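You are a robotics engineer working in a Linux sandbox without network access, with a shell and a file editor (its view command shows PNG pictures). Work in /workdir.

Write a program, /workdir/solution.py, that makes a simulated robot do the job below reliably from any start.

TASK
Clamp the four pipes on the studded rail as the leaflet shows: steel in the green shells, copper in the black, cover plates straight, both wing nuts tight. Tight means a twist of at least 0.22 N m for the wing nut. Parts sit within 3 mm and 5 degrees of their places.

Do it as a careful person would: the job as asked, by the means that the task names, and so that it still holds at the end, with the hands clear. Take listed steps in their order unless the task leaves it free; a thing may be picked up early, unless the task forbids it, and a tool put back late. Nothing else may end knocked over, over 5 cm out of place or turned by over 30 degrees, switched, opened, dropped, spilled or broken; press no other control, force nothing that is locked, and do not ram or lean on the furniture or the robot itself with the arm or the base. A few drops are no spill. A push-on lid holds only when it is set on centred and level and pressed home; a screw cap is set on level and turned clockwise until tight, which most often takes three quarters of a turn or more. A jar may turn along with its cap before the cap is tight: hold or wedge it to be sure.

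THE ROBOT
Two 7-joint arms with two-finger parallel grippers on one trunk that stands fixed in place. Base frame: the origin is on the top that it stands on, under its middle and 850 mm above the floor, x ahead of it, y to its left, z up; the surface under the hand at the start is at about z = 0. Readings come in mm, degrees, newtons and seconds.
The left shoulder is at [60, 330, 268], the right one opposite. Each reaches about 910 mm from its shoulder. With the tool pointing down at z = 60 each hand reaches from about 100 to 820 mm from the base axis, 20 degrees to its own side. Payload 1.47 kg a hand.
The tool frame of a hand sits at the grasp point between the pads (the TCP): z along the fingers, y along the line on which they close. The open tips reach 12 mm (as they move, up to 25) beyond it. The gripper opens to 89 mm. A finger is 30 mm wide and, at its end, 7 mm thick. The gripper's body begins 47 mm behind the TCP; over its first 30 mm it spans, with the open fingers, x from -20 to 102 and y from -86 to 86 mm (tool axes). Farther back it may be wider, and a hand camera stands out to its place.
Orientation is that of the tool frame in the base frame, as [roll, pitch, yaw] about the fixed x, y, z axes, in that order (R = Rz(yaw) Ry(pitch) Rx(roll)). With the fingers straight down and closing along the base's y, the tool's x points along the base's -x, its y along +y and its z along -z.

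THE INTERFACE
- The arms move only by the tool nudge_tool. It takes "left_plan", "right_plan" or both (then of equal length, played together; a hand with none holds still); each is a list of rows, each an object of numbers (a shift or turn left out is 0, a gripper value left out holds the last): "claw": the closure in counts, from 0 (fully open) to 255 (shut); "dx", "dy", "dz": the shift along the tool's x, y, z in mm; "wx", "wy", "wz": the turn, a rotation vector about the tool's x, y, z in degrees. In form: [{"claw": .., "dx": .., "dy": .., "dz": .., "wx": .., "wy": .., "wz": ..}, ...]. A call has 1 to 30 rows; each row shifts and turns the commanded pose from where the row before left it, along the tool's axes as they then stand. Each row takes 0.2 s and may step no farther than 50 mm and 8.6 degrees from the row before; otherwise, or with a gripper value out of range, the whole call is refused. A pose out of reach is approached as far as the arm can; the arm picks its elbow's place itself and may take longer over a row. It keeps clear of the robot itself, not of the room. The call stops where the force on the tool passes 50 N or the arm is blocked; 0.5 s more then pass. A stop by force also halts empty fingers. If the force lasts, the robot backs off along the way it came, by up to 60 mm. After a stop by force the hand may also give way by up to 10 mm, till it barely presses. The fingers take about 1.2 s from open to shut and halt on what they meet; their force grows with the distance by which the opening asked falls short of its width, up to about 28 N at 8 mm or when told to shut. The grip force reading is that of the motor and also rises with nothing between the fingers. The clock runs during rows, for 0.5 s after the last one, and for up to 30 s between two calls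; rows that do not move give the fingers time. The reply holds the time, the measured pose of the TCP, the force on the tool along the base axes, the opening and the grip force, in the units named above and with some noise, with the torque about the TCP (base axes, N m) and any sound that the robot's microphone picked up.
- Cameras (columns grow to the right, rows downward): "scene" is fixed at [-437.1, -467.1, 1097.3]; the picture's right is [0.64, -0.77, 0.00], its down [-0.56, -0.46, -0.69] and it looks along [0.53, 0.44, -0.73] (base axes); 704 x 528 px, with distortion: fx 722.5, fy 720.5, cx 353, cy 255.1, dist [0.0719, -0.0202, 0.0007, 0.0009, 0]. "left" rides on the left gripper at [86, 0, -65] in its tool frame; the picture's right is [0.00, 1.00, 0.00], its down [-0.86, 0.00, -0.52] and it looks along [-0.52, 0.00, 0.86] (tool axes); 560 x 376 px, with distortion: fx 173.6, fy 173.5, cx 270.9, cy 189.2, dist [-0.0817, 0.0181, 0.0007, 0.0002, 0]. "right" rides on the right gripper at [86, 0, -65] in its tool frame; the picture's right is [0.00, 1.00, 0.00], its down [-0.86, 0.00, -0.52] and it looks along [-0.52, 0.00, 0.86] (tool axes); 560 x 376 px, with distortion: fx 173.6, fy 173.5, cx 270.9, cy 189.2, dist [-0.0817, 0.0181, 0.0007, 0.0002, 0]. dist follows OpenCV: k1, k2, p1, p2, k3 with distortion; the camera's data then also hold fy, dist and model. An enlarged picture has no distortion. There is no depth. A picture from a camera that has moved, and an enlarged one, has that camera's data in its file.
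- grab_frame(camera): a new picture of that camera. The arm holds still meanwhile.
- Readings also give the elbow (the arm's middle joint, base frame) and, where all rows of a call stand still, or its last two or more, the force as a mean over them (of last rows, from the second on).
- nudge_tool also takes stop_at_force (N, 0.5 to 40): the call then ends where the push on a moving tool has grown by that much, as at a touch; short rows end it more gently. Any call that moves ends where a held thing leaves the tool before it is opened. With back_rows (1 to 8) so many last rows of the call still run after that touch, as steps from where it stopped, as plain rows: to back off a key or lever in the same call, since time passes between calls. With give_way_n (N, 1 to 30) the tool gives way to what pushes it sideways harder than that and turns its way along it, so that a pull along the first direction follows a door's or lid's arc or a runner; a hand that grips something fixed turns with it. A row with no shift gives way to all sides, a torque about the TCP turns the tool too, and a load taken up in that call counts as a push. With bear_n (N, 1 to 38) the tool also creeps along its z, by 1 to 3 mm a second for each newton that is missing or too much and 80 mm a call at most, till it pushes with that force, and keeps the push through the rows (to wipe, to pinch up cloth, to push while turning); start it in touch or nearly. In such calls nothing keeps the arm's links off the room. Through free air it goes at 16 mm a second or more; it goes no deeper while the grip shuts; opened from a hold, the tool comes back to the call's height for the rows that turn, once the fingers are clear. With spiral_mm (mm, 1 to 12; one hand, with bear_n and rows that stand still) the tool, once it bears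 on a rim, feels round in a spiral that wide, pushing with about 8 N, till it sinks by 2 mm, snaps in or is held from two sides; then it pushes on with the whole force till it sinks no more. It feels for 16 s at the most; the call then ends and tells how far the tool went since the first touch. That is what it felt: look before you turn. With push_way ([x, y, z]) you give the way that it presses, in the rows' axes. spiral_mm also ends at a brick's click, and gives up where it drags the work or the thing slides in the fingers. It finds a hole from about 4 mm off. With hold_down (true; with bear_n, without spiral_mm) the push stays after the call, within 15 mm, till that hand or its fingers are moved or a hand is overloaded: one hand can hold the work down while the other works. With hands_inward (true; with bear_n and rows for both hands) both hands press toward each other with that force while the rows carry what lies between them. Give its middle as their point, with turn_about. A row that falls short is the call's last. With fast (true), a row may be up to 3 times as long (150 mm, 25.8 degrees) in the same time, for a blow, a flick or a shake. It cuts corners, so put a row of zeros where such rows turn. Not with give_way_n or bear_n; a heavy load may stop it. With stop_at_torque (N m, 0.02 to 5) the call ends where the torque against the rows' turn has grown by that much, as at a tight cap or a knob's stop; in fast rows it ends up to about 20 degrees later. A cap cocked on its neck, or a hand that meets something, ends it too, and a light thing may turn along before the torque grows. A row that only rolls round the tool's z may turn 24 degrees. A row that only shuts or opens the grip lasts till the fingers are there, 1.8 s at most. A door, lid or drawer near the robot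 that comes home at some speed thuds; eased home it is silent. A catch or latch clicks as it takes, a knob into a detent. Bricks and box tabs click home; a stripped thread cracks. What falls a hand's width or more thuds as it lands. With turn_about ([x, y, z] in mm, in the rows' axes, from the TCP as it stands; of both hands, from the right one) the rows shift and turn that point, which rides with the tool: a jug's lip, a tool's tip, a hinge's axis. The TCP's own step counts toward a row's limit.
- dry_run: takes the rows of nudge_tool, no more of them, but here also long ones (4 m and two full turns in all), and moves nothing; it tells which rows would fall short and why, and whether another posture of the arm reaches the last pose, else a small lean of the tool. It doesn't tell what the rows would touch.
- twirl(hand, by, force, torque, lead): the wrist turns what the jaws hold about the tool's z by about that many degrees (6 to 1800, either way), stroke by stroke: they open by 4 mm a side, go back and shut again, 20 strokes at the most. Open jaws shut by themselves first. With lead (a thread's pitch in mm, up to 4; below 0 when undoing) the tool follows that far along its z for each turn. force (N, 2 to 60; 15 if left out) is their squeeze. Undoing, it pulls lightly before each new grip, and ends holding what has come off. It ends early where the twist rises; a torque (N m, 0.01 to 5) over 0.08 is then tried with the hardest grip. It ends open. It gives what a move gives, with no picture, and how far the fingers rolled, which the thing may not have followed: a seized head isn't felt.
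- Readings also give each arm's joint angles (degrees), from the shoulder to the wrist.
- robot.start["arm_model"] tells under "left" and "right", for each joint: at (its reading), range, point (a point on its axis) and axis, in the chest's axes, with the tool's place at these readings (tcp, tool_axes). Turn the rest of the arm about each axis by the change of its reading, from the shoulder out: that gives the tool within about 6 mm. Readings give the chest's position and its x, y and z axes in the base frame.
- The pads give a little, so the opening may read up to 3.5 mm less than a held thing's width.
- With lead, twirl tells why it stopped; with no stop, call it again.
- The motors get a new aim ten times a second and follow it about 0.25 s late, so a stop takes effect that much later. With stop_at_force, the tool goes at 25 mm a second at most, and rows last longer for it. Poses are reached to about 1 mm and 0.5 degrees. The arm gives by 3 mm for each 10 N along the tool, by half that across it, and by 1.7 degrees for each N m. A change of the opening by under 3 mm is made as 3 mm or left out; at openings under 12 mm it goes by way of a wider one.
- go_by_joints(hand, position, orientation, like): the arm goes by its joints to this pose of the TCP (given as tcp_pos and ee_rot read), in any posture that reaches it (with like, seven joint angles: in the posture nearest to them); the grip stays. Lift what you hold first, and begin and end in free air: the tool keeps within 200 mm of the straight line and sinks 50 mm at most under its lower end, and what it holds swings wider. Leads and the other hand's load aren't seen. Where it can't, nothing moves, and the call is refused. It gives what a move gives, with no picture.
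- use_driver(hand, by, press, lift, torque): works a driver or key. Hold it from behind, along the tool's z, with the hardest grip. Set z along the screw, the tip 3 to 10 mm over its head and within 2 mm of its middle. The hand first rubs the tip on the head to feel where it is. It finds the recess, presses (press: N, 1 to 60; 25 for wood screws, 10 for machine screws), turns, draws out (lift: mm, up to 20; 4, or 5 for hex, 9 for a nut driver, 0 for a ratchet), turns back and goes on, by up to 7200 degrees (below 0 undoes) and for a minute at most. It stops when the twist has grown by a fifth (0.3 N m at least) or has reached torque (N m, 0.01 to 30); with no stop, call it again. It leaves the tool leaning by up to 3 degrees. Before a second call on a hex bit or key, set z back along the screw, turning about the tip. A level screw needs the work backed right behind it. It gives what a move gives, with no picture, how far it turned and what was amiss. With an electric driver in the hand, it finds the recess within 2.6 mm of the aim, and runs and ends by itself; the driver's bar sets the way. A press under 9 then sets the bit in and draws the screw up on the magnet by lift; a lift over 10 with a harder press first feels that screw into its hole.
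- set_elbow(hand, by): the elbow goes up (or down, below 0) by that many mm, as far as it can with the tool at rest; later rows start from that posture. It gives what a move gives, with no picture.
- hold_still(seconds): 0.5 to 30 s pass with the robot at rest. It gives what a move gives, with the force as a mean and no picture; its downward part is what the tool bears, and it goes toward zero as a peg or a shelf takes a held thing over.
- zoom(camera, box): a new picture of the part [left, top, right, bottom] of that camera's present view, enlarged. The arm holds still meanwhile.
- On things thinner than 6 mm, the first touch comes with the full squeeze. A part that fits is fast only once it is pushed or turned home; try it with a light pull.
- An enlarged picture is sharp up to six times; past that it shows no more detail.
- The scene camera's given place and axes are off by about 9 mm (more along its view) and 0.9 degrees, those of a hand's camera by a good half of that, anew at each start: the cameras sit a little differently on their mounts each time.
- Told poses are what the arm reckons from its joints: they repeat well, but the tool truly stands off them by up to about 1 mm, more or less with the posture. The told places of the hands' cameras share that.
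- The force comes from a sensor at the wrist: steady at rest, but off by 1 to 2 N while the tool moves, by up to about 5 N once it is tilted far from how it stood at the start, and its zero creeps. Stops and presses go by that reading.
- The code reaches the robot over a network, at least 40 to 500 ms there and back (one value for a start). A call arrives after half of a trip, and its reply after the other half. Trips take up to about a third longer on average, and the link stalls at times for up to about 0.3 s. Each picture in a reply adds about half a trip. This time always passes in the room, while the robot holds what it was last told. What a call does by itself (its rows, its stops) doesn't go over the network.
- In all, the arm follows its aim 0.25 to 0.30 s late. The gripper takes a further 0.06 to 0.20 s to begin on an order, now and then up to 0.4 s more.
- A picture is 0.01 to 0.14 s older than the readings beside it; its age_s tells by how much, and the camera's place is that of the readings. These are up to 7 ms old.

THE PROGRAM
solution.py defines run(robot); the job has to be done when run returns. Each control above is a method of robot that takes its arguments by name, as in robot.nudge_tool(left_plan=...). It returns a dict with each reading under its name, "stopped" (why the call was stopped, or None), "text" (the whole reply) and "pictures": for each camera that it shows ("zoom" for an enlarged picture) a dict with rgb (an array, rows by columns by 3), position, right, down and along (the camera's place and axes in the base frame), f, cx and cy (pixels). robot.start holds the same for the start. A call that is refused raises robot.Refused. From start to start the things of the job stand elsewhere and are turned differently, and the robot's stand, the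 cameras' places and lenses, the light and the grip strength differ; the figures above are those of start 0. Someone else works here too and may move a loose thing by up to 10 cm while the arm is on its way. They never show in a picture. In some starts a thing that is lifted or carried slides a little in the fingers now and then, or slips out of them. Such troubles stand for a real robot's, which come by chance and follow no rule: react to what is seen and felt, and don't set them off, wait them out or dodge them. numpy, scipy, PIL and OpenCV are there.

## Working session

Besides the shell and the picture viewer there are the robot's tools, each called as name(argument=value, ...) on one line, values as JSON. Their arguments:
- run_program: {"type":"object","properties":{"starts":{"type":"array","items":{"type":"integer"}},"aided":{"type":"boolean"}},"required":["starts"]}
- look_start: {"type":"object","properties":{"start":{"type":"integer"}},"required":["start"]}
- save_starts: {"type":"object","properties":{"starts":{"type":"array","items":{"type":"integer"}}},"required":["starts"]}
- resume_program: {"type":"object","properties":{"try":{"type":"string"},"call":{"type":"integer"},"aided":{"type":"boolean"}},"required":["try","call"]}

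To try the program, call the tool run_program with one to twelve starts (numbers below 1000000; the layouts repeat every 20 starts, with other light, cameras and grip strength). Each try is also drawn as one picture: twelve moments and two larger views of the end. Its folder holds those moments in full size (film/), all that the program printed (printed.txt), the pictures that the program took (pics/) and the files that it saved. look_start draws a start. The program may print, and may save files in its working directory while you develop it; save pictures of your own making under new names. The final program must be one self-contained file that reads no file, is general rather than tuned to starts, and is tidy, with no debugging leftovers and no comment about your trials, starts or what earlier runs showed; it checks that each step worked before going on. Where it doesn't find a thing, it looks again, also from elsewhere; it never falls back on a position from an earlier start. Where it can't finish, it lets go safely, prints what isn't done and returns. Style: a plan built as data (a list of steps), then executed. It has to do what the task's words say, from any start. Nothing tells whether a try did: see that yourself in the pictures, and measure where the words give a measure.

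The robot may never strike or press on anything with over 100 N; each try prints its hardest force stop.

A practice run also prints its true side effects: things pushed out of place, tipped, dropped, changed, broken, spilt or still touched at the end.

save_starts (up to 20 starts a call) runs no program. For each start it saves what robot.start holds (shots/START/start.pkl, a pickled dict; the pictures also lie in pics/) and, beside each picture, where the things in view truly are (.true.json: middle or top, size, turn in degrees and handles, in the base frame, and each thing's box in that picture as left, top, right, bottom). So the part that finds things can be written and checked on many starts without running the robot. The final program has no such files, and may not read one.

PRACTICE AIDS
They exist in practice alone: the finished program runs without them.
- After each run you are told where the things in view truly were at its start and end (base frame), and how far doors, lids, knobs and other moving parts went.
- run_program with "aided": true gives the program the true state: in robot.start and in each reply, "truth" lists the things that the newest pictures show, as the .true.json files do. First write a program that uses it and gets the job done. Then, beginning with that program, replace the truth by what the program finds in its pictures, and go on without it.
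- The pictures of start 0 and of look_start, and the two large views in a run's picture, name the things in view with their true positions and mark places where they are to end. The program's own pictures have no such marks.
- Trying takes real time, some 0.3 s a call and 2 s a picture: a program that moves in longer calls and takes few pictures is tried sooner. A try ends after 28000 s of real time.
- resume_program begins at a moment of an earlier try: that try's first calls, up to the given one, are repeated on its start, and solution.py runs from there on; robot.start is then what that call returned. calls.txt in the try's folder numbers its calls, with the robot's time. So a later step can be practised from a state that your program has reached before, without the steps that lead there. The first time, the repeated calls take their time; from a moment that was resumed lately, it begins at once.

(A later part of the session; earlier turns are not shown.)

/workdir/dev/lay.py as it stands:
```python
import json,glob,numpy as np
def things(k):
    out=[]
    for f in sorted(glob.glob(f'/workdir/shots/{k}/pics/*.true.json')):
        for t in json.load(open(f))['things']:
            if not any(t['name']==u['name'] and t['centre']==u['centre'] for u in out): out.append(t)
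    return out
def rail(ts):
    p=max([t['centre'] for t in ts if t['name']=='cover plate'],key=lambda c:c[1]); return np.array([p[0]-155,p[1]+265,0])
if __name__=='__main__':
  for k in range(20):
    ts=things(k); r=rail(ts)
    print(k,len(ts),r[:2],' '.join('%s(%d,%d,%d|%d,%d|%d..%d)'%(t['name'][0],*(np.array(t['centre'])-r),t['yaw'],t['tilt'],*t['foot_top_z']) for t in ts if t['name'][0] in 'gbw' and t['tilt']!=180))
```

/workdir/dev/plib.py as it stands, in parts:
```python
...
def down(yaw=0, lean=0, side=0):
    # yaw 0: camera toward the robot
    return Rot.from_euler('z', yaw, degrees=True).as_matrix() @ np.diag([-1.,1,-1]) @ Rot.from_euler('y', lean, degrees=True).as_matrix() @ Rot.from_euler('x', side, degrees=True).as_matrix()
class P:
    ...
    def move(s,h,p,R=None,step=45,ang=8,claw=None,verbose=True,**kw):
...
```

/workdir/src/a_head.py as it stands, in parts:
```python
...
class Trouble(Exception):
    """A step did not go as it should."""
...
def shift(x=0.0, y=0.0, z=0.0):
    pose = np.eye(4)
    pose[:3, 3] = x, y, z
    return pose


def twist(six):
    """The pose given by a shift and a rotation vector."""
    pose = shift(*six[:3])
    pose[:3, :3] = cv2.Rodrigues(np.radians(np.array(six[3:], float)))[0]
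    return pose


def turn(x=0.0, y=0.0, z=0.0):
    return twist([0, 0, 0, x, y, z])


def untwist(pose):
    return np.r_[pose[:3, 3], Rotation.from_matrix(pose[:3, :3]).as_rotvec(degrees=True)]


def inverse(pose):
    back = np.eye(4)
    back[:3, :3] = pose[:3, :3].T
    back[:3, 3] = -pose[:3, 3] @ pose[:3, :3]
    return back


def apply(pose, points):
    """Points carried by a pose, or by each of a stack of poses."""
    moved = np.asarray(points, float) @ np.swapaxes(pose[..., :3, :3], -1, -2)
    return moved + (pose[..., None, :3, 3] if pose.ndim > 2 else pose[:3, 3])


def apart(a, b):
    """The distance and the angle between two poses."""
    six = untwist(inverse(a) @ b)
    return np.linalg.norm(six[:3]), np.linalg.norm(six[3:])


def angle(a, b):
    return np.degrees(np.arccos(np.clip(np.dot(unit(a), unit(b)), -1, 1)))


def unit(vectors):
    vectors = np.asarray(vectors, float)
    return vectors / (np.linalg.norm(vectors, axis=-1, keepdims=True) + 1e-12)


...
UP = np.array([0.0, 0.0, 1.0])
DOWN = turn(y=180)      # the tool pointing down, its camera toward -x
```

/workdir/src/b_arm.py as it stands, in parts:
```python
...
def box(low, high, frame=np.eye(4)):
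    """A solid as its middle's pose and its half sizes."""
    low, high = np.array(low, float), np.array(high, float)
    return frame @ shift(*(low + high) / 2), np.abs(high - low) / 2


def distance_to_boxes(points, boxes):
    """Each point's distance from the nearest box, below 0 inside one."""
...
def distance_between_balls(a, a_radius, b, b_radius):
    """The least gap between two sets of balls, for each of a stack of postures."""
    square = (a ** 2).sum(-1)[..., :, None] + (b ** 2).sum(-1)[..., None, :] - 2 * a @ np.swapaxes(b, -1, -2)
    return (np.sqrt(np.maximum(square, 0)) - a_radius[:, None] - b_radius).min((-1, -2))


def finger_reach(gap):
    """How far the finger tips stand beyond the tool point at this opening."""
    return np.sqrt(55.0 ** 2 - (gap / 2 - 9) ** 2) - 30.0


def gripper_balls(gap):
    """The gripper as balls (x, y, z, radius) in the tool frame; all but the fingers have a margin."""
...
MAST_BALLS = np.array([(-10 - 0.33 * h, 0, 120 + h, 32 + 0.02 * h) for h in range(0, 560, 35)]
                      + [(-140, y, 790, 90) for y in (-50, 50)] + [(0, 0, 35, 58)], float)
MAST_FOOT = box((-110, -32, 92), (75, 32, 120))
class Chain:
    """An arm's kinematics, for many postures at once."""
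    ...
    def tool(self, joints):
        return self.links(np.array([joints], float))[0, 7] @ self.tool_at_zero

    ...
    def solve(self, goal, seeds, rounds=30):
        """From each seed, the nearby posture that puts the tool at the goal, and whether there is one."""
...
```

View /workdir/v/a.png

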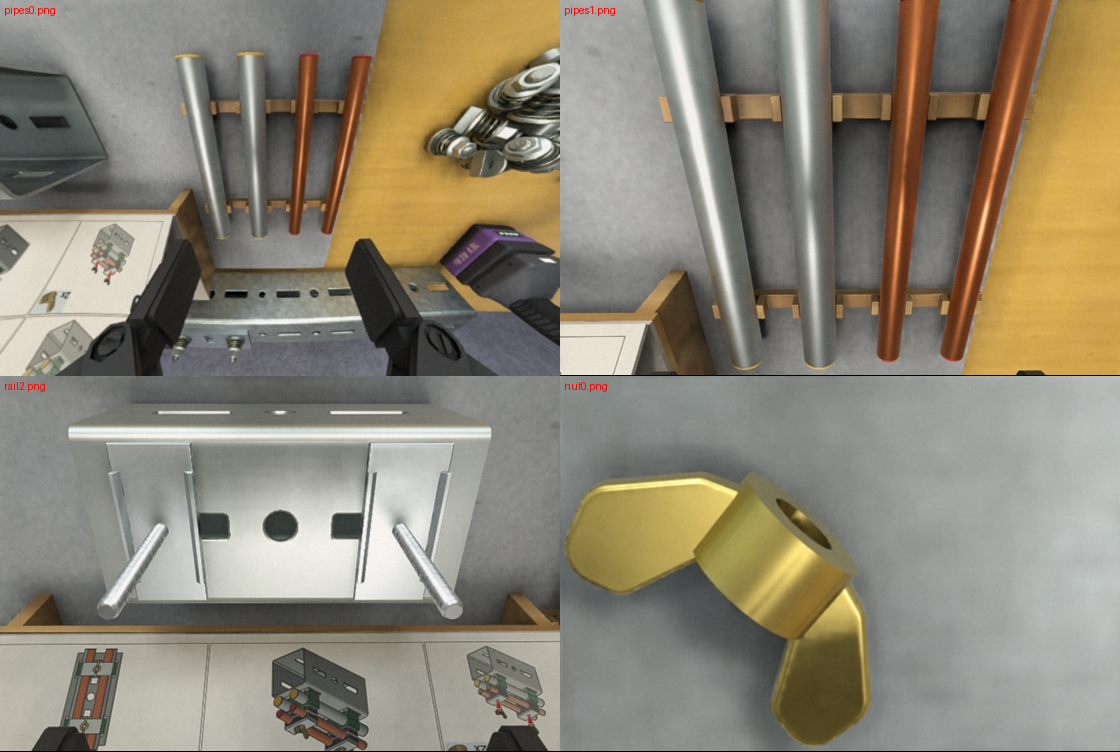

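```bash
cd /workdir; cat > src/c_shapes.py <<'E'

# ---------------------------------------------------------------- shapes

def arc(x, y, radius, first=0, last=360, count=25):
    angles = np.radians(np.linspace(first, last, count))[:count - (last - first == 360)]
    return list(np.c_[x + radius * np.cos(angles), y + radius * np.sin(angles)])


def rectangle(x0, y0, x1, y1):
    return [(x0, y0), (x1, y0), (x1, y1), (x0, y1)]


class Prism:
    """An outline drawn out along its frame's z, from low to high."""
    CELL = 0.25

    def __init__(self, outline, low, high, frame=np.eye(4)):
        outline = np.array(outline, float)
        if cv2.contourArea(outline.astype(np.float32), True) < 0:
            outline = outline[::-1]
        self.outline, self.low, self.high, self.frame = outline, low, high, frame
        self.rings = [apply(frame, np.c_[outline, np.full(len(outline), z)]) for z in (low, high)]
        self.origin = outline.min(0) - 1
        self.mask = np.zeros(((np.ptp(outline, axis=0) + 2) / self.CELL).astype(int)[::-1], np.uint8)
        cv2.fillPoly(self.mask, [np.round((outline - self.origin) / self.CELL).astype(np.int32)], 1)

    def holds(self, points):
        local = apply(inverse(self.frame), points.reshape(-1, 3))
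        cell = np.clip((local[:, :2] - self.origin) / self.CELL + 0.5, 0, np.array(self.mask.shape[::-1]) - 1).astype(int)
        within = (self.mask[cell[:, 1], cell[:, 0]] > 0) & (local[:, 2] > self.low) & (local[:, 2] < self.high)
        return within.reshape(points.shape[:-1])

    def edges(self):
        """Each edge as its ends, the normals of the two faces that meet there, and whether it is sharp."""
        (lower, upper), axis = self.rings, self.frame[:3, 2]
        sides = unit(np.cross(np.roll(lower, -1, 0) - lower, axis))
        for i, side in enumerate(sides):
            following = (i + 1) % len(sides)
            yield lower[i], lower[following], side, -axis, True
            yield upper[i], upper[following], side, axis, True
            yield lower[i], upper[i], side, sides[i - 1], angle(side, sides[i - 1]) > 50


class Shape:
    """Prisms put together, with outlines (marks) drawn on their faces."""

    def __init__(self, prisms, marks=(), spacing=1.5):
        self.prisms = prisms
        self.corners = np.vstack([ring for prism in prisms for ring in prism.rings])
        self.half = np.abs(self.corners).max(0)
        edges = [edge for prism in prisms for edge in prism.edges()]
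        for line, normal in marks:
            edges += [(a, b, normal, normal, True) for a, b in zip(line, line[1:])]
        samples = []
        for a, b, first, second, sharp in edges:
            count = max(1, round(np.linalg.norm(b - a) / spacing))
            samples += [np.r_[a + (b - a) * (i + 0.5) / count, unit(b - a), first, second, sharp] for i in range(count)]
        samples = np.array(samples, float)
        samples = samples[~self.holds(samples[:, :3] + 0.5 * unit(samples[:, 6:9] + samples[:, 9:12]))]
        self.points, self.ways, self.first, self.second = np.split(samples[:, :12], 4, 1)
        self.sharp = samples[:, 12] > 0

    def holds(self, points):
        return np.any([prism.holds(points) for prism in self.prisms], 0)


def mark(outline, z, facing, closed=True):
    """An outline on a level face that looks up (1) or down (-1)."""
    return np.array([(x, y, z) for x, y in list(outline) + list(outline[:closed])], float), facing * UP


UPRIGHT = turn(x=90)    # the frame of an outline in x and z


def shell_shape(length, height, groove_x, groove_radius):
    top = height / 2
    rim = np.degrees(np.arcsin(0.5 / groove_radius))
    grooves = [p for x in (groove_x, -groove_x) for p in arc(x, top + 0.5, groove_radius, -rim, rim - 180, 13)]
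    outline = [(-length / 2, top), (-length / 2, -top), (length / 2, -top), (length / 2, top)] + grooves
    return Shape([Prism(outline, -15, 15, UPRIGHT)], [mark(arc(0, 0, 5.2, count=17), side * top, side) for side in (1, -1)])


def nut_shape():
    wing = np.array([(7.3, 1.3), (12, 2.6), (19.5, 10.3), (20.4, 12.8), (19.8, 17.5), (18.5, 20), (16, 20.9),
                     (12.2, 20), (11, 18.8), (7.3, 10.5)]) - (0, 10.45)
    return Shape([Prism(arc(0, 0, 8), -10.45, 0.05)] + [Prism(wing * (side, 1), -1.9, 1.9, UPRIGHT) for side in (1, -1)],
                 [mark(arc(0, 0, 4.1, count=17), z, side) for z, side in ((-10.45, -1), (0.05, 1))], spacing=1.0)


# ---------------------------------------------------------------- parts and the ways to hold them

@dataclass(eq=False)
class Grip:
    pose: np.ndarray        # the tool in the part's frame
    width: float
    cost: float


def list_grips(shape, axis, width, headings, offsets, depths):
    """The grips that close along one of the shape's axes, without meeting anything wider."""
    closing = np.eye(3)[axis]
    others = np.delete(np.arange(3), axis)
    grid = np.zeros((1, 3))
    for other in others:
        steps = np.arange(-shape.half[other] + 0.25, shape.half[other], 0.5 if shape.half[other] < 25 else 1.0)
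        grid = (grid[:, None] + np.outer(steps, np.eye(3)[other])).reshape(-1, 3)
    faces = [grid[shape.holds(grid + side * closing * (width / 2 - 0.3))] for side in (1, -1)]
    wider = grid[shape.holds(grid + closing * (width / 2 + 1)) | shape.holds(grid - closing * (width / 2 + 1))]
    for heading, offset, depth in itertools.product(headings, offsets, depths):
        along = twist([0, 0, 0, *closing * heading])[:3, :3] @ -np.eye(3)[others[1]]
        across = np.cross(closing, along)
        under = [face[np.abs(face @ across - offset) < 15] for face in faces]
        if min(map(len, under)) == 0:
            continue
        tip = max((face @ along).min() for face in under) + depth
        held = min((face[face @ along < tip] for face in under), key=len)
        if ((np.abs(wider @ across - offset) < 17) & (wider @ along < tip + 1)).any() or tip - (grid @ along).min() > 55:
            continue
        bite = np.minimum(tip - held @ along, 16 - np.abs(held @ across - offset))
        cost = 8 / min(bite.max(), 9) + 4 / (np.ptp(held @ across) + 4) + np.linalg.norm(held.mean(0)) / 20 + abs(offset) / 20
        for side in (1, -1):
            pose = shift(*offset * across + (tip - finger_reach(width)) * along)
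            pose[:3, :3] = np.transpose([side * across, side * closing, along])
            yield Grip(pose, width, cost + (width > 75))


@dataclass(eq=False)
class Kind:
    name: str
    colour: str
    shape: Shape
    grips: list
    rests: list             # the turns in which it can lie
    twins: list             # the turns that leave it as it was
    solids: list = None

    def __post_init__(self):
        half = self.shape.half
        self.solids = self.solids or [box(-half, half)]
        radius = min(half.min(), 8.0) if half[0] < 100 else half[1]
        places = [np.linspace(radius - size, size - radius, int(np.ceil((size - radius) / radius * 2)) + 1) for size in half]
        self.balls = np.array([(*centre, radius * 1.2) for centre in itertools.product(*places)])


ALL_ROUND, HALF_TURN = range(0, 360, 15), [np.eye(4), turn(z=180)]


def shell_kind(colour, *sizes):
    shape = shell_shape(*sizes)
    grips = [grip for axis in range(3) for grip in list_grips(
        shape, axis, 2 * shape.half[axis], ALL_ROUND, (0, 10, -10, 22, -22), (5.2, 6.6, 9, 12, 17))]
    return Kind(colour + ' shell', colour, shape, grips, [np.eye(4), turn(x=180), turn(x=90), turn(y=90)], HALF_TURN)


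def pipe_kind(metal, diameter):
    radius = diameter / 2
    shape = Shape([Prism(arc(0, 0, radius), -110, 110, turn(y=90))], spacing=2.5)
    grips = list(list_grips(shape, 1, diameter, (0, 15, -15, 30, -30), (0, 15, -15, 30, -30), (8, 10)))
    half = np.array([110, radius * 0.95, radius * 0.35])
    return Kind(metal + ' pipe', metal, shape, grips, [np.eye(4)], HALF_TURN,
                [box(-half, half, turn(x=roll)) for roll in range(0, 180, 45)])


def plate_kind():
    shape = Shape([Prism(rectangle(-33, -15, 33, 15), -2.5, 2.5)], [mark(arc(0, 0, 4.5, count=17), 2.5 * side, side) for side in (1, -1)])
    grips = [grip for axis in (0, 1) for grip in list_grips(shape, axis, 2 * shape.half[axis], (0, 180), (0, 10, -10), (3.7, 4.6))]
    return Kind('cover plate', 'steel', shape, grips, [np.eye(4)], HALF_TURN + [turn(x=180), turn(y=180)])


def nut_kind():
    shape = nut_shape()
    grips = [*list_grips(shape, 0, 40.4, ALL_ROUND, (0, 6, -6), (6, 8.5, 12)),
             *list_grips(shape, 1, 3.8, (0,), (0,), (9,)),
             *list_grips(shape, 2, 20.9, ALL_ROUND, (0, 6, -6), (6, 8, 12))]
    return Kind('wing nut', 'brass', shape, grips, [np.eye(4), turn(x=90), turn(x=180)], HALF_TURN)


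GREEN, BLACK = shell_kind('green', 82, 18, 24, 12.7), shell_kind('black', 68, 14.5, 20, 9.2)
STEEL, COPPER = pipe_kind('steel', 25), pipe_kind('copper', 18)
PLATE, NUT = plate_kind(), nut_kind()


@dataclass(eq=False)
class Part:
    kind: Kind
    pose: np.ndarray
    placed: bool = False

    def solids(self):
        return [(self.pose @ pose, half) for pose, half in self.kind.solids]


# ---------------------------------------------------------------- the fixture, seen from the middle of the rail's foot

STUD_Y, STUD_TIP, BOARD_TOP, SEAT = 62.5, 195.0, 12.0, 115.0
TABLE = box((-1000, -2000, -100), (2000, 2000, 0))
BOARD = box((-105, -425, 0), (285, 417, BOARD_TOP))
BLOCKS = [box((130, y - 12, 0), (180, y + 12, 21)) for y in (-265, -330)]
FIXTURE = [
    BOARD, *BLOCKS, box((-50, -100, 0), (50, 100, SEAT)),
    *[box((-4, y - 4, SEAT), (4, y + 4, STUD_TIP)) for y in (-STUD_Y, STUD_Y)],
    *[box((-30, y - 20, SEAT), (30, y + 20, 120)) for y in (-STUD_Y, STUD_Y)],
    *[box((95, y - 7, 0), (285, y + 7, 66)) for y in (-198, 198)], box((95, -210, 62), (285, 210, 74)),
    box((0, -212, -14), (302, 212, 1), shift(96, 0, 73) @ turn(y=-60)), box((170, -210, 62), (285, 210, 170)),
    *[box((x - 12, 222, 0), (x + 12, 424, 40)) for x in (-15, 125)],
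    box((305, -900, 0), (450, 900, 105)), box((-150, -900, 0), (450, -525, 70)), box((-150, -900, 0), (450, -640, 260)),
    box((-150, 490, 0), (450, 900, 80)), box((50, 540, 0), (450, 900, 260))]
E
cat > /tmp/t.py <<'E'
import time;t=time.time()
exec(''.join(open('/workdir/src/'+f).read() for f in ['a_head.py','b_arm.py','c_shapes.py']))
print(time.time()-t)
for k in (GREEN,BLACK,STEEL,COPPER,PLATE,NUT):
    print(k.name,len(k.grips),len(k.shape.points),len(k.balls),k.shape.half)
    for g in sorted(k.grips,key=lambda g:g.cost)[:8:2]: print('   ',np.round(g.pose[:3,3]+g.pose[:3,2]*finger_reach(g.width),1),np.round(g.pose[:3,2],2),g.width,round(g.cost,2))
print([ (np.round(g.pose[:3,3]+g.pose[:3,2]*finger_reach(g.width),1),g.cost) for g in NUT.grips if g.width<5])
E
python3 /tmp/t.py
```

```text
1.1649632453918457
green shell 3600 928 60 [41. 15.  9.]
    [ 0.   0.  -8.2] [ 0.  0. -1.] 30.0 1.02
    [-0.   0.   8.2] [-0.  0.  1.] 30.0 1.06
    [ 1.5  0.  -5.6] [ 0.26  0.   -0.97] 30.0 1.09
    [-1.5  0.  -5.4] [-0.26  0.   -0.97] 30.0 1.09
black shell 3570 898 36 [34.   15.    7.25]
    [  0.   0. -10.] [ 0.  0. -1.] 68.0 1.01
    [ 0.  0. 10.] [0. 0. 1.] 68.0 1.01
    [-2.   0.  -7.3] [-0.26  0.   -0.97] 30.0 1.02
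    [ 1.9  0.  -7.2] [ 0.26  0.   -0.97] 30.0 1.03
steel pipe 72 2160 34 [110.   12.5  12.5]
    [ 0.   0.  -7.8] [ 0.  0. -1.] 25 1.02
    [ 0.   0.  -5.8] [ 0.  0. -1.] 25 1.13
    [-1.   0.  -3.7] [-0.26  0.   -0.97] 25 1.15
    [ 1.   0.  -3.6] [ 0.26  0.   -0.97] 25 1.17
copper pipe 76 2160 48 [110.   9.   9.]
    [ 0.   0.  -7.8] [ 0.  0. -1.] 18 1.02
    [ 0.   0.  -5.8] [ 0.  0. -1.] 18 1.13
    [-1.   0.  -3.7] [-0.26  0.   -0.97] 18 1.15
    [ 1.   0.  -3.6] [ 0.26  0.   -0.97] 18 1.17
cover plate 48 300 286 [33.  15.   2.5]
    [ 0.   0.  -2.4] [ 0.  0. -1.] 66.0 1.86
    [0.  0.  2.3] [0. 0. 1.] 66.0 1.86
    [ 0.   0.  -2.4] [ 0.  0. -1.] 30.0 1.87
    [-0.   0.   2.3] [-0.  0.  1.] 30.0 1.87
wing nut 866 622 10 [20.4   8.   10.45]
    [ 0.   6.1 -3.5] [ 0.    0.87 -0.5 ] 40.4 1.44
    [0.  9.4 5.4] [0.   0.87 0.5 ] 40.4 1.44
    [ 0.  -9.4  5.4] [ 0.   -0.87  0.5 ] 40.4 1.44
    [ 0.  -6.1 -3.5] [ 0.   -0.87 -0.5 ] 40.4 1.44
[(array([0. , 0. , 0.8]), np.float64(1.7309239235563583)), (array([0. , 0. , 0.8]), np.float64(1.7309239235563583))]
```

```bash
cd /workdir; sed -i 's/radius = min(half.min(), 8.0) if half\[0\] < 100 else half\[1\]/radius = max(half.min(), 6.0)/; s/places = \[np.linspace(radius - size, size - radius, int(np.ceil((size - radius) \/ radius \* 2)) + 1) for size in half\]/spans = np.maximum(half - radius, 0)\n        places = [np.linspace(-span, span, int(np.ceil(1.5 * span \/ radius)) + 1) for span in spans]/' src/c_shapes.py
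cat > src/d_hand.py <<'E'

# ---------------------------------------------------------------- arms

GAPS, CLAWS = [0, 4, 7.9, 18.8, 30, 37, 54.1, 71.9, 88.8], [255, 245, 230, 200, 170, 150, 100, 50, 0]
WIDE_OPEN = GAPS[-1]
JOINT_WEIGHTS = np.array([1.0, 1.0, 0.8, 0.8, 0.6, 0.6, 0.35])
USUAL_POSTURE = np.array([0.0, -20.0, 0.0, 120.0, 0.0, 80.0, 0.0])
FIXED_BY_HABIT = np.array([0.2, 0.4, 0.4, 0.2, 0.5, 0.3, 0.0])


def between(a, b, count):
    """Poses on the straight way from a to b, without a itself."""
    six = untwist(inverse(a) @ b)
    return [a @ twist(six * (i + 1) / count) for i in range(count)]


class Cell:
    """The robot and what it knows of the bench."""

    def __init__(self, robot):
        self.robot, self.reading = robot, robot.start
        self.random = np.random.default_rng(0)
        self.rail, self.parts = None, []
        self.hands = [Hand(self, side) for side in ('right', 'left')]

    def call(self, control, **arguments):
        try:
            reply = getattr(self.robot, control)(**arguments)
        except self.robot.Refused as refusal:
            raise Trouble(f'{control} was refused: {refusal}') from refusal
        if 'left_tcp_pos' in reply:
            self.reading = reply
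        return reply

    def solids(self, without=None):
        """All that stands on the bench, except what is carried."""
        absent = [without] + [hand.load for hand in self.hands]
        fixed = [] if self.rail is None else [(self.rail @ pose, half) for pose, half in FIXTURE]
        return [TABLE, MAST_FOOT] + fixed + [solid for part in self.parts if part not in absent for solid in part.solids()]

    def ground(self, point):
        """The height of the board or the table under a point."""
        local = apply(inverse(self.rail @ BOARD[0]), point)
        return np.where((np.abs(local[..., :2]) < BOARD[1][:2]).all(-1), BOARD_TOP, 0.0)


class Hand:
    """An arm with its gripper."""

    def __init__(self, cell, side):
        self.cell, self.side = cell, side
        start = cell.robot.start
        self.chain = Chain(start['arm_model'][side], shift(*start['chest position']), side == 'left')
        self.aim = self.pose
        self.load, self.load_pose = None, None      # the part in the fingers, and its pose in the tool's frame
        self.rest = shift(340, 450 if side == 'left' else -450, 400) @ turn(z=180) @ DOWN

    def read(self, name):
        return np.array(self.cell.reading[f'{self.side}_{name}'], float)

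    @property
    def pose(self):
        pose = shift(*self.read('tcp_pos'))
        pose[:3, :3] = Rotation.from_euler('xyz', self.read('ee_rot'), degrees=True).as_matrix()
        return pose

    @property
    def joints(self):
        return self.read('joint angles')

    @property
    def gap(self):
        return float(self.read('finger_gap'))

    @property
    def other(self):
        return next(hand for hand in self.cell.hands if hand is not self)

    def body(self):
        """The gripper and its load as balls in the tool's frame."""
        balls = gripper_balls(self.gap)
        if self.load:
            carried = self.load.kind.balls
            balls = np.vstack([balls, np.c_[apply(self.load_pose, carried[:, :3]), carried[:, 3]]])
        return balls

    def room(self, joints, body, shared=True):
        """For each posture, how far the arm is from the bench, the mast, itself and (if shared) the other arm."""
        chain, solids = self.chain, self.cell.solids()
        arm, tools = chain.balls(joints)
        centres, radii = np.concatenate([arm, apply(tools, body[:, :3])], 1), np.r_[chain.ball_radius, body[:, 3]]
        link = np.r_[chain.ball_link, np.full(len(body), 7)]
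        fixed = MAST_BALLS
        if shared:
            other = self.other
            its_arm, its_tool = other.chain.balls(other.joints[None])
            its_body = other.body()
            fixed = np.vstack([fixed, np.c_[its_arm[0], other.chain.ball_radius + 10],
                               np.c_[apply(its_tool[0], its_body[:, :3]), its_body[:, 3] + 10]])
        moving, far, near = link > 1, link > 4, link < 3
        return np.min([(distance_to_boxes(centres[:, moving], solids) - radii[moving]).min(1),
                       distance_between_balls(centres[:, moving], radii[moving], fixed[:, :3], fixed[:, 3]),
                       distance_between_balls(centres[:, far], radii[far], centres[:, near], radii[near])], 0)

    def postures(self, poses, body, margin=0.0, shared=False):
        """Postures at the first pose from which the tool can go on through the others, best first."""
        seeds = np.vstack([self.joints, self.joints + self.cell.random.normal(0, 30, (11, 7)),
                           USUAL_POSTURE + self.cell.random.normal(0, 45, (28, 7))])
        first, able = self.chain.solve(poses[0], seeds)
        first = joints = first[able & (self.chain.slack(first) > 8)]
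        worst = np.full(len(first), 40.0)
        for pose in poses:
            if not len(first):
                return []
            following, able = self.chain.solve(pose, joints)
            room = self.room(following, body, shared) - margin
            slack = self.chain.slack(following) - 8
            able &= (np.abs(following - joints).max(1) < 60) & (slack > 0) & (room > 0)
            first, joints, worst = first[able], following[able], np.minimum(worst, np.minimum(room, 2 * slack))[able]
        cost = (np.linalg.norm((first - self.joints) * JOINT_WEIGHTS, axis=1) / 2 - 2.5 * worst
                + np.linalg.norm((first - USUAL_POSTURE) * FIXED_BY_HABIT, axis=1))
        return list(first[np.argsort(cost)])

    def route(self, goal, margin=18.0):
        """Postures that lead to the goal along free, straight ways in the joints; None if none is found."""
        body, nodes, known = self.body(), [self.joints, goal], {}
        ends = np.minimum(self.room(np.array(nodes), body) - 1, margin)
        end_points = self.chain.balls(np.array(nodes))[1][:, :3, 3]

        def free(joints):
            away = np.linalg.norm(self.chain.balls(joints)[1][:, None, :3, 3] - end_points, axis=2)
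            return self.room(joints, body) > np.minimum((ends + 0.15 * away).min(1), margin)

        def way_is_free(i, j):
            if (i, j) not in known:
                count = int(np.abs((nodes[i] - nodes[j]) * JOINT_WEIGHTS).max() / 1.5) + 3
                known[i, j] = known[j, i] = free(np.linspace(nodes[i], nodes[j], count)).all()
            return known[i, j]

        for spread in (None, 0, 15, 30, 45):
            if spread is not None:
                extra = self.way_points(nodes[0], goal, spread)
                nodes += list(extra[free(extra)]) if len(extra) else []
            lengths = np.linalg.norm((np.array(nodes)[:, None] - np.array(nodes)) * JOINT_WEIGHTS, axis=2) + 15
            queue, reached = [(0.0, 0.0, [0])], set()
            while queue:
                _, length, path = heapq.heappop(queue)
                if path[-1] in reached or (len(path) > 1 and not way_is_free(*path[-2:])):
                    continue
                if path[-1] == 1:
                    return [nodes[i] for i in path]
                reached.add(path[-1])
                for i in set(range(len(nodes))) - reached:
                    total = length + lengths[path[-1], i]
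                    heapq.heappush(queue, (total + lengths[i, 1] * (i != 1), total, path + [i]))
        return None

    def way_points(self, start, goal, spread):
        """Postures between two others, with the tool raised, scattered by so many degrees."""
        found = []
        for share, rise in itertools.product((0, 0.33, 0.67, 1), (70, 160, 280)):
            seed = start + share * (goal - start) + self.cell.random.normal(0, spread, 7)
            joints, able = self.chain.solve(shift(z=rise) @ self.chain.tool(seed), [seed])
            found += list(joints[able & (self.chain.slack(joints) > 8)])
        return np.array(found)

    def travel(self, poses, posture=None):
        """Goes through free air to the first pose, in a posture that suits the others too."""
        options = [posture] if posture is not None else self.postures(poses, gripper_balls(self.gap))[:3]
        for joints in options:
            if self.room(joints[None], self.body())[0] < 30 and apart(self.other.pose, self.other.rest)[0] > 20:
                self.other.park()
            way = self.route(joints)
            if way is None and apart(self.other.pose, self.other.rest)[0] > 20:
                self.other.park()
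                way = self.route(joints)
            if way:
                for start, end in zip(way, way[1:]):
                    self.swing(start, end)
                return
        raise Trouble(f'the {self.side} arm finds no free way')

    def swing(self, start, end):
        """Goes straight in the joints, in stages that keep the tool near its own straight line."""
        points = self.chain.balls(np.linspace(start, end, 9))[1][:, :3, 3]
        bulge = np.linalg.norm(points - np.linspace(points[0], points[-1], 9), axis=1).max()
        if bulge > 120 or points[:, 2].min() < points[[0, -1], 2].min() - 30:
            self.swing(start, (start + end) / 2)
            self.swing((start + end) / 2, end)
            return
        self.aim = self.chain.tool(end)
        reply = self.cell.call('go_by_joints', hand=self.side, position=self.aim[:3, 3].tolist(), like=end.tolist(),
                               orientation=Rotation.from_matrix(self.aim[:3, :3]).as_euler('xyz', degrees=True).tolist())
        self.arrive(reply)

    def park(self):
        way = next(filter(None, map(self.route, self.postures([self.rest], self.body(), shared=True)[:3])), None)
        if way is None:
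            raise Trouble(f'the {self.side} arm cannot make room')
        for start, end in zip(way, way[1:]):
            self.swing(start, end)

    def arrive(self, reply):
        distance, degrees = apart(self.aim, self.pose)
        if reply['stopped'] or distance > 4 or degrees > 3:
            self.aim = self.pose
            raise Trouble(f'the {self.side} arm did not get there: {reply["stopped"] or "it fell short"}')

    def nudge(self, rows, **options):
        return self.cell.call('nudge_tool', **{f'{self.side}_plan': rows}, **options)

    def rows(self, goal, step):
        distance, degrees = apart(self.aim, goal)
        poses = [self.aim] + between(self.aim, goal, int(np.clip(max(distance / step, degrees / 7), 0, 29)) + 1)
        return [dict(zip(('dx', 'dy', 'dz', 'wx', 'wy', 'wz'), untwist(inverse(a) @ b).tolist())) for a, b in zip(poses, poses[1:])]

    def glide(self, goal, step=25.0):
        """Goes straight to a pose."""
        rows, self.aim = self.rows(goal, step), goal
        self.arrive(self.nudge(rows))

    def feel(self, goal, force=4.0, step=4.0):
        """Goes slowly toward a pose, and tells whether a touch ended the way."""
        touched = bool(self.nudge(self.rows(goal, step), stop_at_force=force)['stopped'])
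        self.aim = self.pose if touched else goal
        return touched

    def press(self, way, force, rows=3, **options):
        """Bears along a direction of the base frame."""
        self.nudge([{}] * rows, bear_n=force, push_way=(way @ self.aim[:3, :3]).tolist(), **options)
        self.aim = self.pose

    def open(self, gap):
        if abs(gap - self.gap) > 2:
            self.nudge([{'claw': round(float(np.interp(gap, GAPS, CLAWS)))}])

    def shut(self):
        self.nudge([{'claw': 255}])
E
```

```text
(no output)
```

```bash
cd /workdir; python3 - <<'E'
import re
s=open('src/d_hand.py').read()
s=s.replace('''        """Postures at the first pose from which the tool can go on through the others, best first."""''','''        """Costs and postures at the first pose from which the tool can go on through the others, best first."""''')
s=s.replace("        return list(first[np.argsort(cost)])","        return [(cost[i], first[i]) for i in np.argsort(cost)]")
old=s[s.index("    def travel(self"):s.index("    def swing(self")]
new='''    def travel(self, poses):
        """Goes through free air to the first pose, in a posture that suits the others too."""
        for _, joints in self.postures(poses, gripper_balls(self.gap))[:4]:
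            way = self.route(joints) if self.room(joints[None], self.body(), alone=False)[0] > 60 else None
            if way is None and self.other.park():
                way = self.route(joints)
            if way:
                return self.follow(way)
        raise Trouble(f'the {self.side} arm finds no free way')

    def follow(self, way):
        for start, end in zip(way, way[1:]):
            self.swing(start, end)

'''
s=s.replace(old,new)
open('src/d_hand.py','w').write(s)
E
cat > /tmp/edit.py <<'E'
s=open('/workdir/src/d_hand.py').read()
old=s[s.index("    def room(self"):s.index("    def postures(self")]
new='''    def balls(self, joints, body):
        """The arm and a body on its tool, for each posture, as centres and radii."""
        arm, tools = self.chain.balls(joints)
        return np.concatenate([arm, apply(tools, body[:, :3])], 1), np.r_[self.chain.ball_radius, body[:, 3]]

    def room(self, joints, body):
        """For each posture, how far the arm is from the bench, the mast and itself."""
        centres, radii = self.balls(joints, body)
        link = np.r_[self.chain.ball_link, np.full(len(body), 7)]
        moving, far, near = link > 1, link > 4, link < 3
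        return np.min([(distance_to_boxes(centres[:, moving], self.cell.solids()) - radii[moving]).min(1),
                       distance_between_balls(centres[:, moving], radii[moving], MAST_BALLS[:, :3], MAST_BALLS[:, 3]),
                       distance_between_balls(centres[:, far], radii[far], centres[:, near], radii[near])], 0)

    def elbow_room(self, joints):
        """For each posture, how far the arm is from the other one."""
        centres, radii = self.other.balls(self.other.joints[None], self.other.body())
        return distance_between_balls(*self.balls(joints, self.body()), centres[0], radii)

'''
s=s.replace(old,new)
s=s.replace("def postures(self, poses, body, margin=0.0, shared=False):","def postures(self, poses, body, margin=0.0):").replace("self.room(following, body, shared)","self.room(following, body)")
s=s.replace("            return self.room(joints, body) > np.minimum((ends + 0.15 * away).min(1), margin)",
"            needed = np.minimum((ends + 0.15 * away).min(1), margin)\n            return (self.room(joints, body) > needed) & (self.elbow_room(joints) > 25)")
s=s.replace('''            way = self.route(joints) if self.room(joints[None], self.body(), alone=False)[0] > 60 else None
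            if way is None and self.other.park():''','''            if self.elbow_room(joints[None])[0] < 120:
                self.other.park()
            way = self.route(joints)
            if way is None and self.other.park():''')
old=s[s.index("    def park(self"):s.index("    def arrive(self")]
new='''    def park(self):
        """Goes out of the other arm's way, and tells whether it had to move."""
        if apart(self.pose, self.rest)[0] < 20:
            return False
        for _, joints in self.postures([self.rest], self.body())[:4]:
            if way := self.route(joints):
                self.follow(way)
                return True
        raise Trouble(f'the {self.side} arm cannot make room')

'''
s=s.replace(old,new)
open('/workdir/src/d_hand.py','w').write(s)
E
python3 /tmp/edit.py
cat > src/f_choose.py <<'E'

# ---------------------------------------------------------------- choosing a grip

HOVER, LIFT = 65.0, 45.0        # how far the tool stands off before it takes a part, and how far it lifts it


@dataclass
class Carry:
    """One way to take a part and put it somewhere."""
    hand: Hand
    grip: Grip
    opening: float
    goal: np.ndarray
    final: bool


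def finger_room(solids, tools, gaps, backs=(0,)):
    """How far the gripper stays from the solids at each tool pose, at these openings and distances back."""
    balls = np.vstack([gripper_balls(gap) - (0, 0, back, 0) for gap in gaps for back in backs])
    centres = apply(tools, balls[:, :3])
    middle = centres.mean((0, 1))
    reach = np.linalg.norm(centres - middle, axis=2).max() + 50
    near = [solid for solid in solids if distance_to_boxes(middle[None], [solid])[0] < reach]
    return (distance_to_boxes(centres, near) - balls[:, 3]).min(1)


def openings(width):
    return min(width + 16, WIDE_OPEN), min(width + 8, WIDE_OPEN)


def usable_grips(cell, part, grips):
    """The grips that leave room round the fingers where the part lies, as (cost, grip, opening)."""
    solids, found = cell.solids(part), []
    for width in {grip.width for grip in grips}:
        group = [grip for grip in grips if grip.width == width and (part.pose @ grip.pose)[2, 2] < -0.25]
        if not group:
            continue
        tools = part.pose @ np.array([grip.pose for grip in group])
        shut = finger_room(solids, tools, [width])
        group, tools, shut = [grip for grip, room in zip(group, shut) if room > 0.5], tools[shut > 0.5], shut[shut > 0.5]
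        for extra, opening in enumerate(openings(width) if group else ()):
            rooms = np.minimum(shut, finger_room(solids, tools, [opening], (0, 20)))
            found += [(grip.cost + 0.3 * extra + 1.5 / (room + 0.5) + 1 + tool[2, 2], grip, opening)
                      for grip, tool, room in zip(group, tools, rooms) if room > 0.5]
    return sorted(found, key=lambda entry: entry[0])


def way_in(tool):
    """The poses through which the tool takes a part."""
    return [tool @ shift(z=-HOVER), tool @ shift(z=-HOVER / 2), tool, shift(z=LIFT) @ tool]


def way_down(tool, drop):
    """The poses through which the tool sets a part down and leaves it."""
    return [shift(z=drop) @ tool, shift(z=drop / 2) @ tool, shift(z=1.5) @ tool, tool @ shift(z=-30)]


def drop_to(cell, kind, goal, final):
    """The height above its goal from which a part is let down."""
    return STUD_TIP + 12 - (goal[2, 3] - kind.shape.half[2]) if final else 35.0


def choose_carry(cell, hand, part, usable, goals, final):
    """The best of the usable grips that also serves at one of the goals, or None."""
    solids, goals = cell.solids(part), np.array(goals)
    best, least, tried, trials = None, np.inf, set(), 0
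    for cost, grip, opening in usable:
        if cost > least or trials > 40:
            break
        tools = goals @ grip.pose
        lean = 1 + tools[:, 2, 2]
        rooms = np.zeros(len(goals))
        steep = lean < (0.15 if final else 0.75)
        if steep.any():
            rooms[steep] = finger_room(solids, shift(z=0.8) @ tools[steep], [grip.width, openings(grip.width)[1]])
        costs = cost + 1.5 / (np.maximum(rooms, 0) + 1) + (4 if final else 1) * lean
        heading = tuple(np.round(grip.pose[:3, 1:3].ravel(), 1))
        choices = [i for i in np.argsort(costs) if rooms[i] > 0.5 and costs[i] < least and (heading, i) not in tried]
        if not choices or heading in tried:
            continue
        trials += 1
        taking = hand.postures(way_in(part.pose @ grip.pose), gripper_balls(opening))
        if not taking:
            tried.add(heading)
        for i in choices[:8] if taking else ():
            tried.add((heading, i))
            setting = hand.postures(way_down(tools[i], drop_to(cell, part.kind, goals[i], final)), gripper_balls(grip.width))
            if setting and (total := costs[i] + max(taking[0][0] + setting[0][0] + 100, 0) / 600) < least:
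                best, least = Carry(hand, grip, opening, goals[i], final), total
    return best


def free_spots(cell, part, hand, count=3):
    """Places on the board with room all round, where a part can be put down to be taken anew."""
    grid = apply(cell.rail, list(itertools.product(range(-60, 250, 15), range(-385, 385, 15), [BOARD_TOP])))
    others = [solid for solid in cell.solids(part) if solid[0][2, 3] > BOARD_TOP / 2 + 1]
    room = np.minimum(distance_to_boxes(grid + 6 * UP, others), distance_to_boxes(grid + 70 * UP, others) - 40)
    handy = np.linalg.norm(grid[:, :2] - (380, 0.4 * hand.rest[1, 3]), axis=1)
    merit = np.where(room > part.kind.shape.half[0] + 8, np.minimum(room, 75) - 0.12 * handy, -np.inf)
    spots = []
    while len(spots) < count and np.isfinite(merit.max()):
        spots.append(grid[np.argmax(merit)])
        merit[np.linalg.norm(grid - spots[-1], axis=1) < 70] = -np.inf
    return spots


def overturn(pose, goals):
    """By how much a part has to be tipped to stand as at one of its goals."""
    return min(angle(pose[2, :3], goal[2, :3]) for goal in goals)


def plan_carry(cell, part, goals):
    """A carry to one of the goals, or else to a free spot where the part lies better."""
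    kind = part.kind
    usable = usable_grips(cell, part, kind.grips)
    hands = cell.hands[::-1] if part.pose[1, 3] > 190 else cell.hands
    for hand in hands:
        if carry := choose_carry(cell, hand, part, [entry for entry in usable if entry[1].final], goals, True):
            return carry
    for tipped, hand in itertools.product((0, 90), hands):
        rests = [rest @ twin for rest in kind.rests for twin in kind.twins[:2] if abs(overturn(rest @ twin, goals) - tipped) < 1]
        stops = [shift(*spot + UP * (np.abs(rest[2, :3]) @ kind.shape.half)) @ turn(z=yaw) @ rest
                 for spot in free_spots(cell, part, hand) for rest in rests for yaw in range(0, 360 if tipped else 180, 45)]
        if stops and (carry := choose_carry(cell, hand, part, usable, stops, False)):
            return carry
    return None
E
python3 - <<'E'
s=open('/workdir/src/c_shapes.py').read()
s=s.replace('''    width: float
    cost: float
''','''    width: float
    cost: float
    final: bool             # whether the part may be mounted in this grip
''')
s=s.replace("def list_grips(shape, axis, width, headings, offsets, depths):","def list_grips(shape, axis, width, headings, offsets, depths, final=True):")
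s=s.replace("yield Grip(pose, width, cost + (width > 75))","yield Grip(pose, width, cost + 0.4 * (width > 50) + (width > 75), final)")
s=s.replace("(0, 6, -6), (6, 8.5, 12)),","(0, 6, -6), (6, 8.5, 12), final=False),").replace("(0, 6, -6), (6, 8, 12))]","(0, 6, -6), (6, 8, 12), final=False)]")
open('/workdir/src/c_shapes.py','w').write(s)
E
cat > dev/load.py <<'E'
import sys,glob,pickle,time,json
sys.path.insert(0,'/workdir/dev')
for f in sorted(glob.glob('/workdir/src/*.py')): exec(compile(open(f).read(),f,'exec'))
np.set_printoptions(precision=2,suppress=True,linewidth=170)
exec(open('/workdir/dev/truth.py').read())
E
cat > dev/truth.py <<'E'
KINDS={'green clamp shell':GREEN,'black clamp shell':BLACK,'steel pipe':STEEL,'copper pipe':COPPER,'cover plate':PLATE,'wing nut':NUT}
def truth_rail(ts):
    p=max([t['centre'] for t in ts if t['name']=='cover plate'],key=lambda c:c[1]); return shift(p[0]-155,p[1]+265,0)
def truth_part(t,rail,sign=1):
    k=KINDS[t['name']]; c=np.array(t['centre'],float); rel=c-rail[:3,3]
    if k in (GREEN,BLACK,PLATE):
        R=turn(z=t['yaw']+90)
        if t['tilt']>170: R=R@turn(x=180)
        elif t['tilt']>2:
            R=(turn(y=-t['tilt']) if rel[0]<-90 else turn(x=t['tilt']))@R
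        if t['tilt'] in (0,180): c[2]=t['foot_top_z'][0]+k.shape.half[2]
    elif k is NUT:
        roll=np.degrees(np.arcsin((np.ptp(t['foot_top_z'])-16)/41))*.9 if t['tilt']>45 else 0
        R=turn(z=t['yaw'])@turn(y=roll*(1 if np.sin(np.radians(t['yaw']))<0 else -1))@turn(x=sign*t['tilt'])
    else: R=turn(z=t['yaw']); c[2]=20+k.shape.half[2]
    return Part(k,shift(*c)@R)
E
cat > dev/plan1.py <<'E'
exec(open('/workdir/dev/load.py').read())
import lay
class Fake:
    class Refused(Exception): pass
    def __init__(s,k): s.start=pickle.load(open(f'/workdir/shots/{k}/start.pkl','rb'))
def goals(cell,kind,z,flip,x=0,y=0,yaw=0): return [cell.rail@shift(x,y,z)@turn(z=yaw)@turn(x=180*flip)@t for t in kind.twins]
def desc(c,part):
    if c is None: return 'NONE'
    t=part.pose@c.grip.pose; u=c.goal@c.grip.pose; tip=c.grip.pose[:3,3]+c.grip.pose[:3,2]*finger_reach(c.grip.width)
    return '%s %s w%.0f o%.0f tip%s lean %.0f camz %.2f -> lean %.0f cam %s goal %s tip %.0f'%(c.hand.side,'FINAL' if c.final else 'stage',c.grip.width,c.opening,np.round(tip,1),angle(t[:3,2],-UP),t[2,0],angle(u[:3,2],-UP),np.round(u[:3,0],1),np.round(c.goal[:3,3]),angle(c.goal[:3,2],UP))
if __name__=='__main__':
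  for k in map(int,sys.argv[1:]):
    cell=Cell(Fake(k)); ts=lay.things(k); cell.rail=truth_rail(ts); cell.parts=[truth_part(t,cell.rail) for t in ts]
    steps=[(GREEN,124,0,0,y,0) for y in(62.5,-62.5)]+[(STEEL,133.5,0,x,0,90) for x in(24,-24)]+[(GREEN,143,1,0,y,0) for y in(62.5,-62.5)]+[(BLACK,159.25,0,0,y,0) for y in(62.5,-62.5)]+[(COPPER,167,0,x,0,90) for x in(20,-20)]+[(BLACK,174.75,1,0,y,0) for y in(62.5,-62.5)]+[(PLATE,184.5,0,0,y,0) for y in(62.5,-62.5)]+[(NUT,205,0,0,y,0) for y in(62.5,-62.5)]
    print('== layout',k)
    for st in steps:
        G=goals(cell,*st); part=min([p for p in cell.parts if p.kind is st[0] and not p.placed],key=lambda p:overturn(p.pose,G))
        for i in range(4):
            t=time.time(); c=plan_carry(cell,part,G); dt=time.time()-t
            if k==int(sys.argv[1]) or c is None or not c.final or angle((part.pose@c.grip.pose)[:3,2],-UP)>5 or c.grip.width>50: print(' ',part.kind.name,np.round(part.pose[:3,3]-cell.rail[:3,3]),desc(c,part),'%.1fs'%dt)
            if c is None: break
            part.pose=c.goal
            if c.final: break
        part.pose=G[0]; part.placed=True
E
python3 dev/plan1.py 0 16
```

```text
== layout 0
  green shell [  22. -168.   21.] right FINAL w30 o46 tip[-0.6  0.   2.2] lean 15 camz -0.26 -> lean 15 cam [-1.   0.  -0.3] goal [235. 312. 124.] tip 0 0.5s
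  green shell [-129. -205.    9.] right FINAL w82 o89 tip[ 0.  -1.5  5.5] lean 15 camz -0.26 -> lean 15 cam [ 0.  -1.  -0.3] goal [235. 188. 124.] tip 0 0.5s
  steel pipe [ 55. 245.  33.] left FINAL w25 o41 tip[ 0.   0.  -7.8] lean 0 camz 0.00 -> lean 0 cam [-0. -1.  0.] goal [259. 250. 134.] tip 0 0.2s
  steel pipe [ 55. 301.  33.] left FINAL w25 o41 tip[ 0.   0.  -7.8] lean 0 camz 0.00 -> lean 0 cam [-0. -1.  0.] goal [211. 250. 134.] tip 0 0.5s
  green shell [ -45. -320.   21.] right FINAL w30 o46 tip[-0.   0.   0.2] lean 0 camz 0.00 -> lean 0 cam [-1.  0.  0.] goal [235. 312. 143.] tip 180 0.4s
  green shell [ -45. -390.   21.] right FINAL w30 o46 tip[-0.   0.   0.2] lean 0 camz -0.00 -> lean 0 cam [-1. -0. -0.] goal [235. 188. 143.] tip 180 0.4s
  black shell [  56. -250.   19.] right FINAL w30 o46 tip[ 0.  0. -2.] lean 0 camz 0.00 -> lean 0 cam [-1.  0.  0.] goal [235. 312. 159.] tip 0 0.3s
  black shell [-117.  -75.   16.] right FINAL w30 o46 tip[ 0.  0. -2.] lean 15 camz -0.26 -> lean 0 cam [-1.  0.  0.] goal [235. 188. 159.] tip 0 0.2s
  copper pipe [ 55. 354.  29.] left FINAL w18 o34 tip[ 0.   0.  -7.8] lean 0 camz 0.00 -> lean 0 cam [-0. -1.  0.] goal [255. 250. 167.] tip 0 0.2s
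  copper pipe [ 55. 404.  29.] left FINAL w18 o34 tip[ 0.   0.  -7.8] lean 0 camz 0.00 -> lean 0 cam [-0. -1.  0.] goal [215. 250. 167.] tip 0 0.6s
  black shell [  56. -320.   19.] right FINAL w68 o84 tip[0. 0. 2.] lean 0 camz -0.00 -> lean 0 cam [ 0.  1. -0.] goal [235. 312. 175.] tip 180 0.6s
  black shell [  56. -390.   19.] right FINAL w68 o84 tip[0. 0. 2.] lean 0 camz -0.00 -> lean 0 cam [ 0.  1. -0.] goal [235. 188. 175.] tip 180 0.5s
  cover plate [ 155. -265.   24.] right FINAL w66 o82 tip[ 0.   0.  -2.4] lean 0 camz 0.00 -> lean 0 cam [0. 1. 0.] goal [235. 312. 184.] tip 0 0.1s
  cover plate [ 155. -330.   24.] right FINAL w30 o46 tip[ 0.   0.  -2.4] lean 0 camz 0.00 -> lean 0 cam [-1.  0.  0.] goal [235. 188. 184.] tip 0 0.4s
  wing nut [ 192. -435.   10.] NONE 0.0s
  wing nut [ 268. -322.   20.] right stage w21 o37 tip[ 6.  -4.2  0. ] lean 0 camz 0.00 -> lean 0 cam [-1.  0.  0.] goal [ 265. -135.   20.] tip 90 1.1s
  wing nut [  30. -385.   20.] right stage w40 o56 tip[ 0.  -4.2  0. ] lean 0 camz -0.00 -> lean 0 cam [-1.  0. -0.] goal [ 265. -135.   20.] tip 90 0.5s
  wing nut [  30. -385.   20.] right stage w40 o56 tip[ 0.  -4.2  0. ] lean 0 camz -0.00 -> lean 0 cam [ 0.  1. -0.] goal [ 265. -135.   20.] tip 90 0.6s
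  wing nut [  30. -385.   20.] right stage w40 o56 tip[ 0.  -4.2  0. ] lean 0 camz -0.00 -> lean 0 cam [-1.  0. -0.] goal [ 265. -135.   20.] tip 90 0.5s
== layout 16
  green shell [  35. -163.   21.] right FINAL w30 o46 tip[-0.6  0.   2.2] lean 15 camz -0.26 -> lean 15 cam [-1.   0.  -0.3] goal [235. 212. 124.] tip 0 0.4s
  green shell [ -45. -250.   21.] right FINAL w30 o46 tip[0.6 0.  2.3] lean 15 camz 0.26 -> lean 15 cam [-1.   0.   0.3] goal [235.  88. 124.] tip 0 0.7s
  green shell [ -45. -320.   21.] right FINAL w30 o46 tip[ 1.   0.  -3.8] lean 15 camz 0.26 -> lean 15 cam [-1.   0.   0.3] goal [235. 212. 143.] tip 180 1.0s
  black shell [ 80. -35.  19.] NONE 0.0s
  black shell [  56. -320.   19.] right FINAL w68 o84 tip[0. 0. 2.] lean 0 camz -0.00 -> lean 0 cam [ 0.  1. -0.] goal [235. 212. 175.] tip 180 0.6s
  black shell [  56. -390.   19.] right FINAL w68 o84 tip[0. 0. 2.] lean 0 camz -0.00 -> lean 0 cam [ 0.  1. -0.] goal [235.  88. 175.] tip 180 0.3s
  cover plate [ 155. -265.   24.] right FINAL w66 o82 tip[ 0.   0.  -2.4] lean 0 camz 0.00 -> lean 0 cam [0. 1. 0.] goal [235. 212. 184.] tip 0 0.1s
  wing nut [  63. -432.    9.] NONE 0.0s
  wing nut [ 282. -241.   20.] NONE 0.0s
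```

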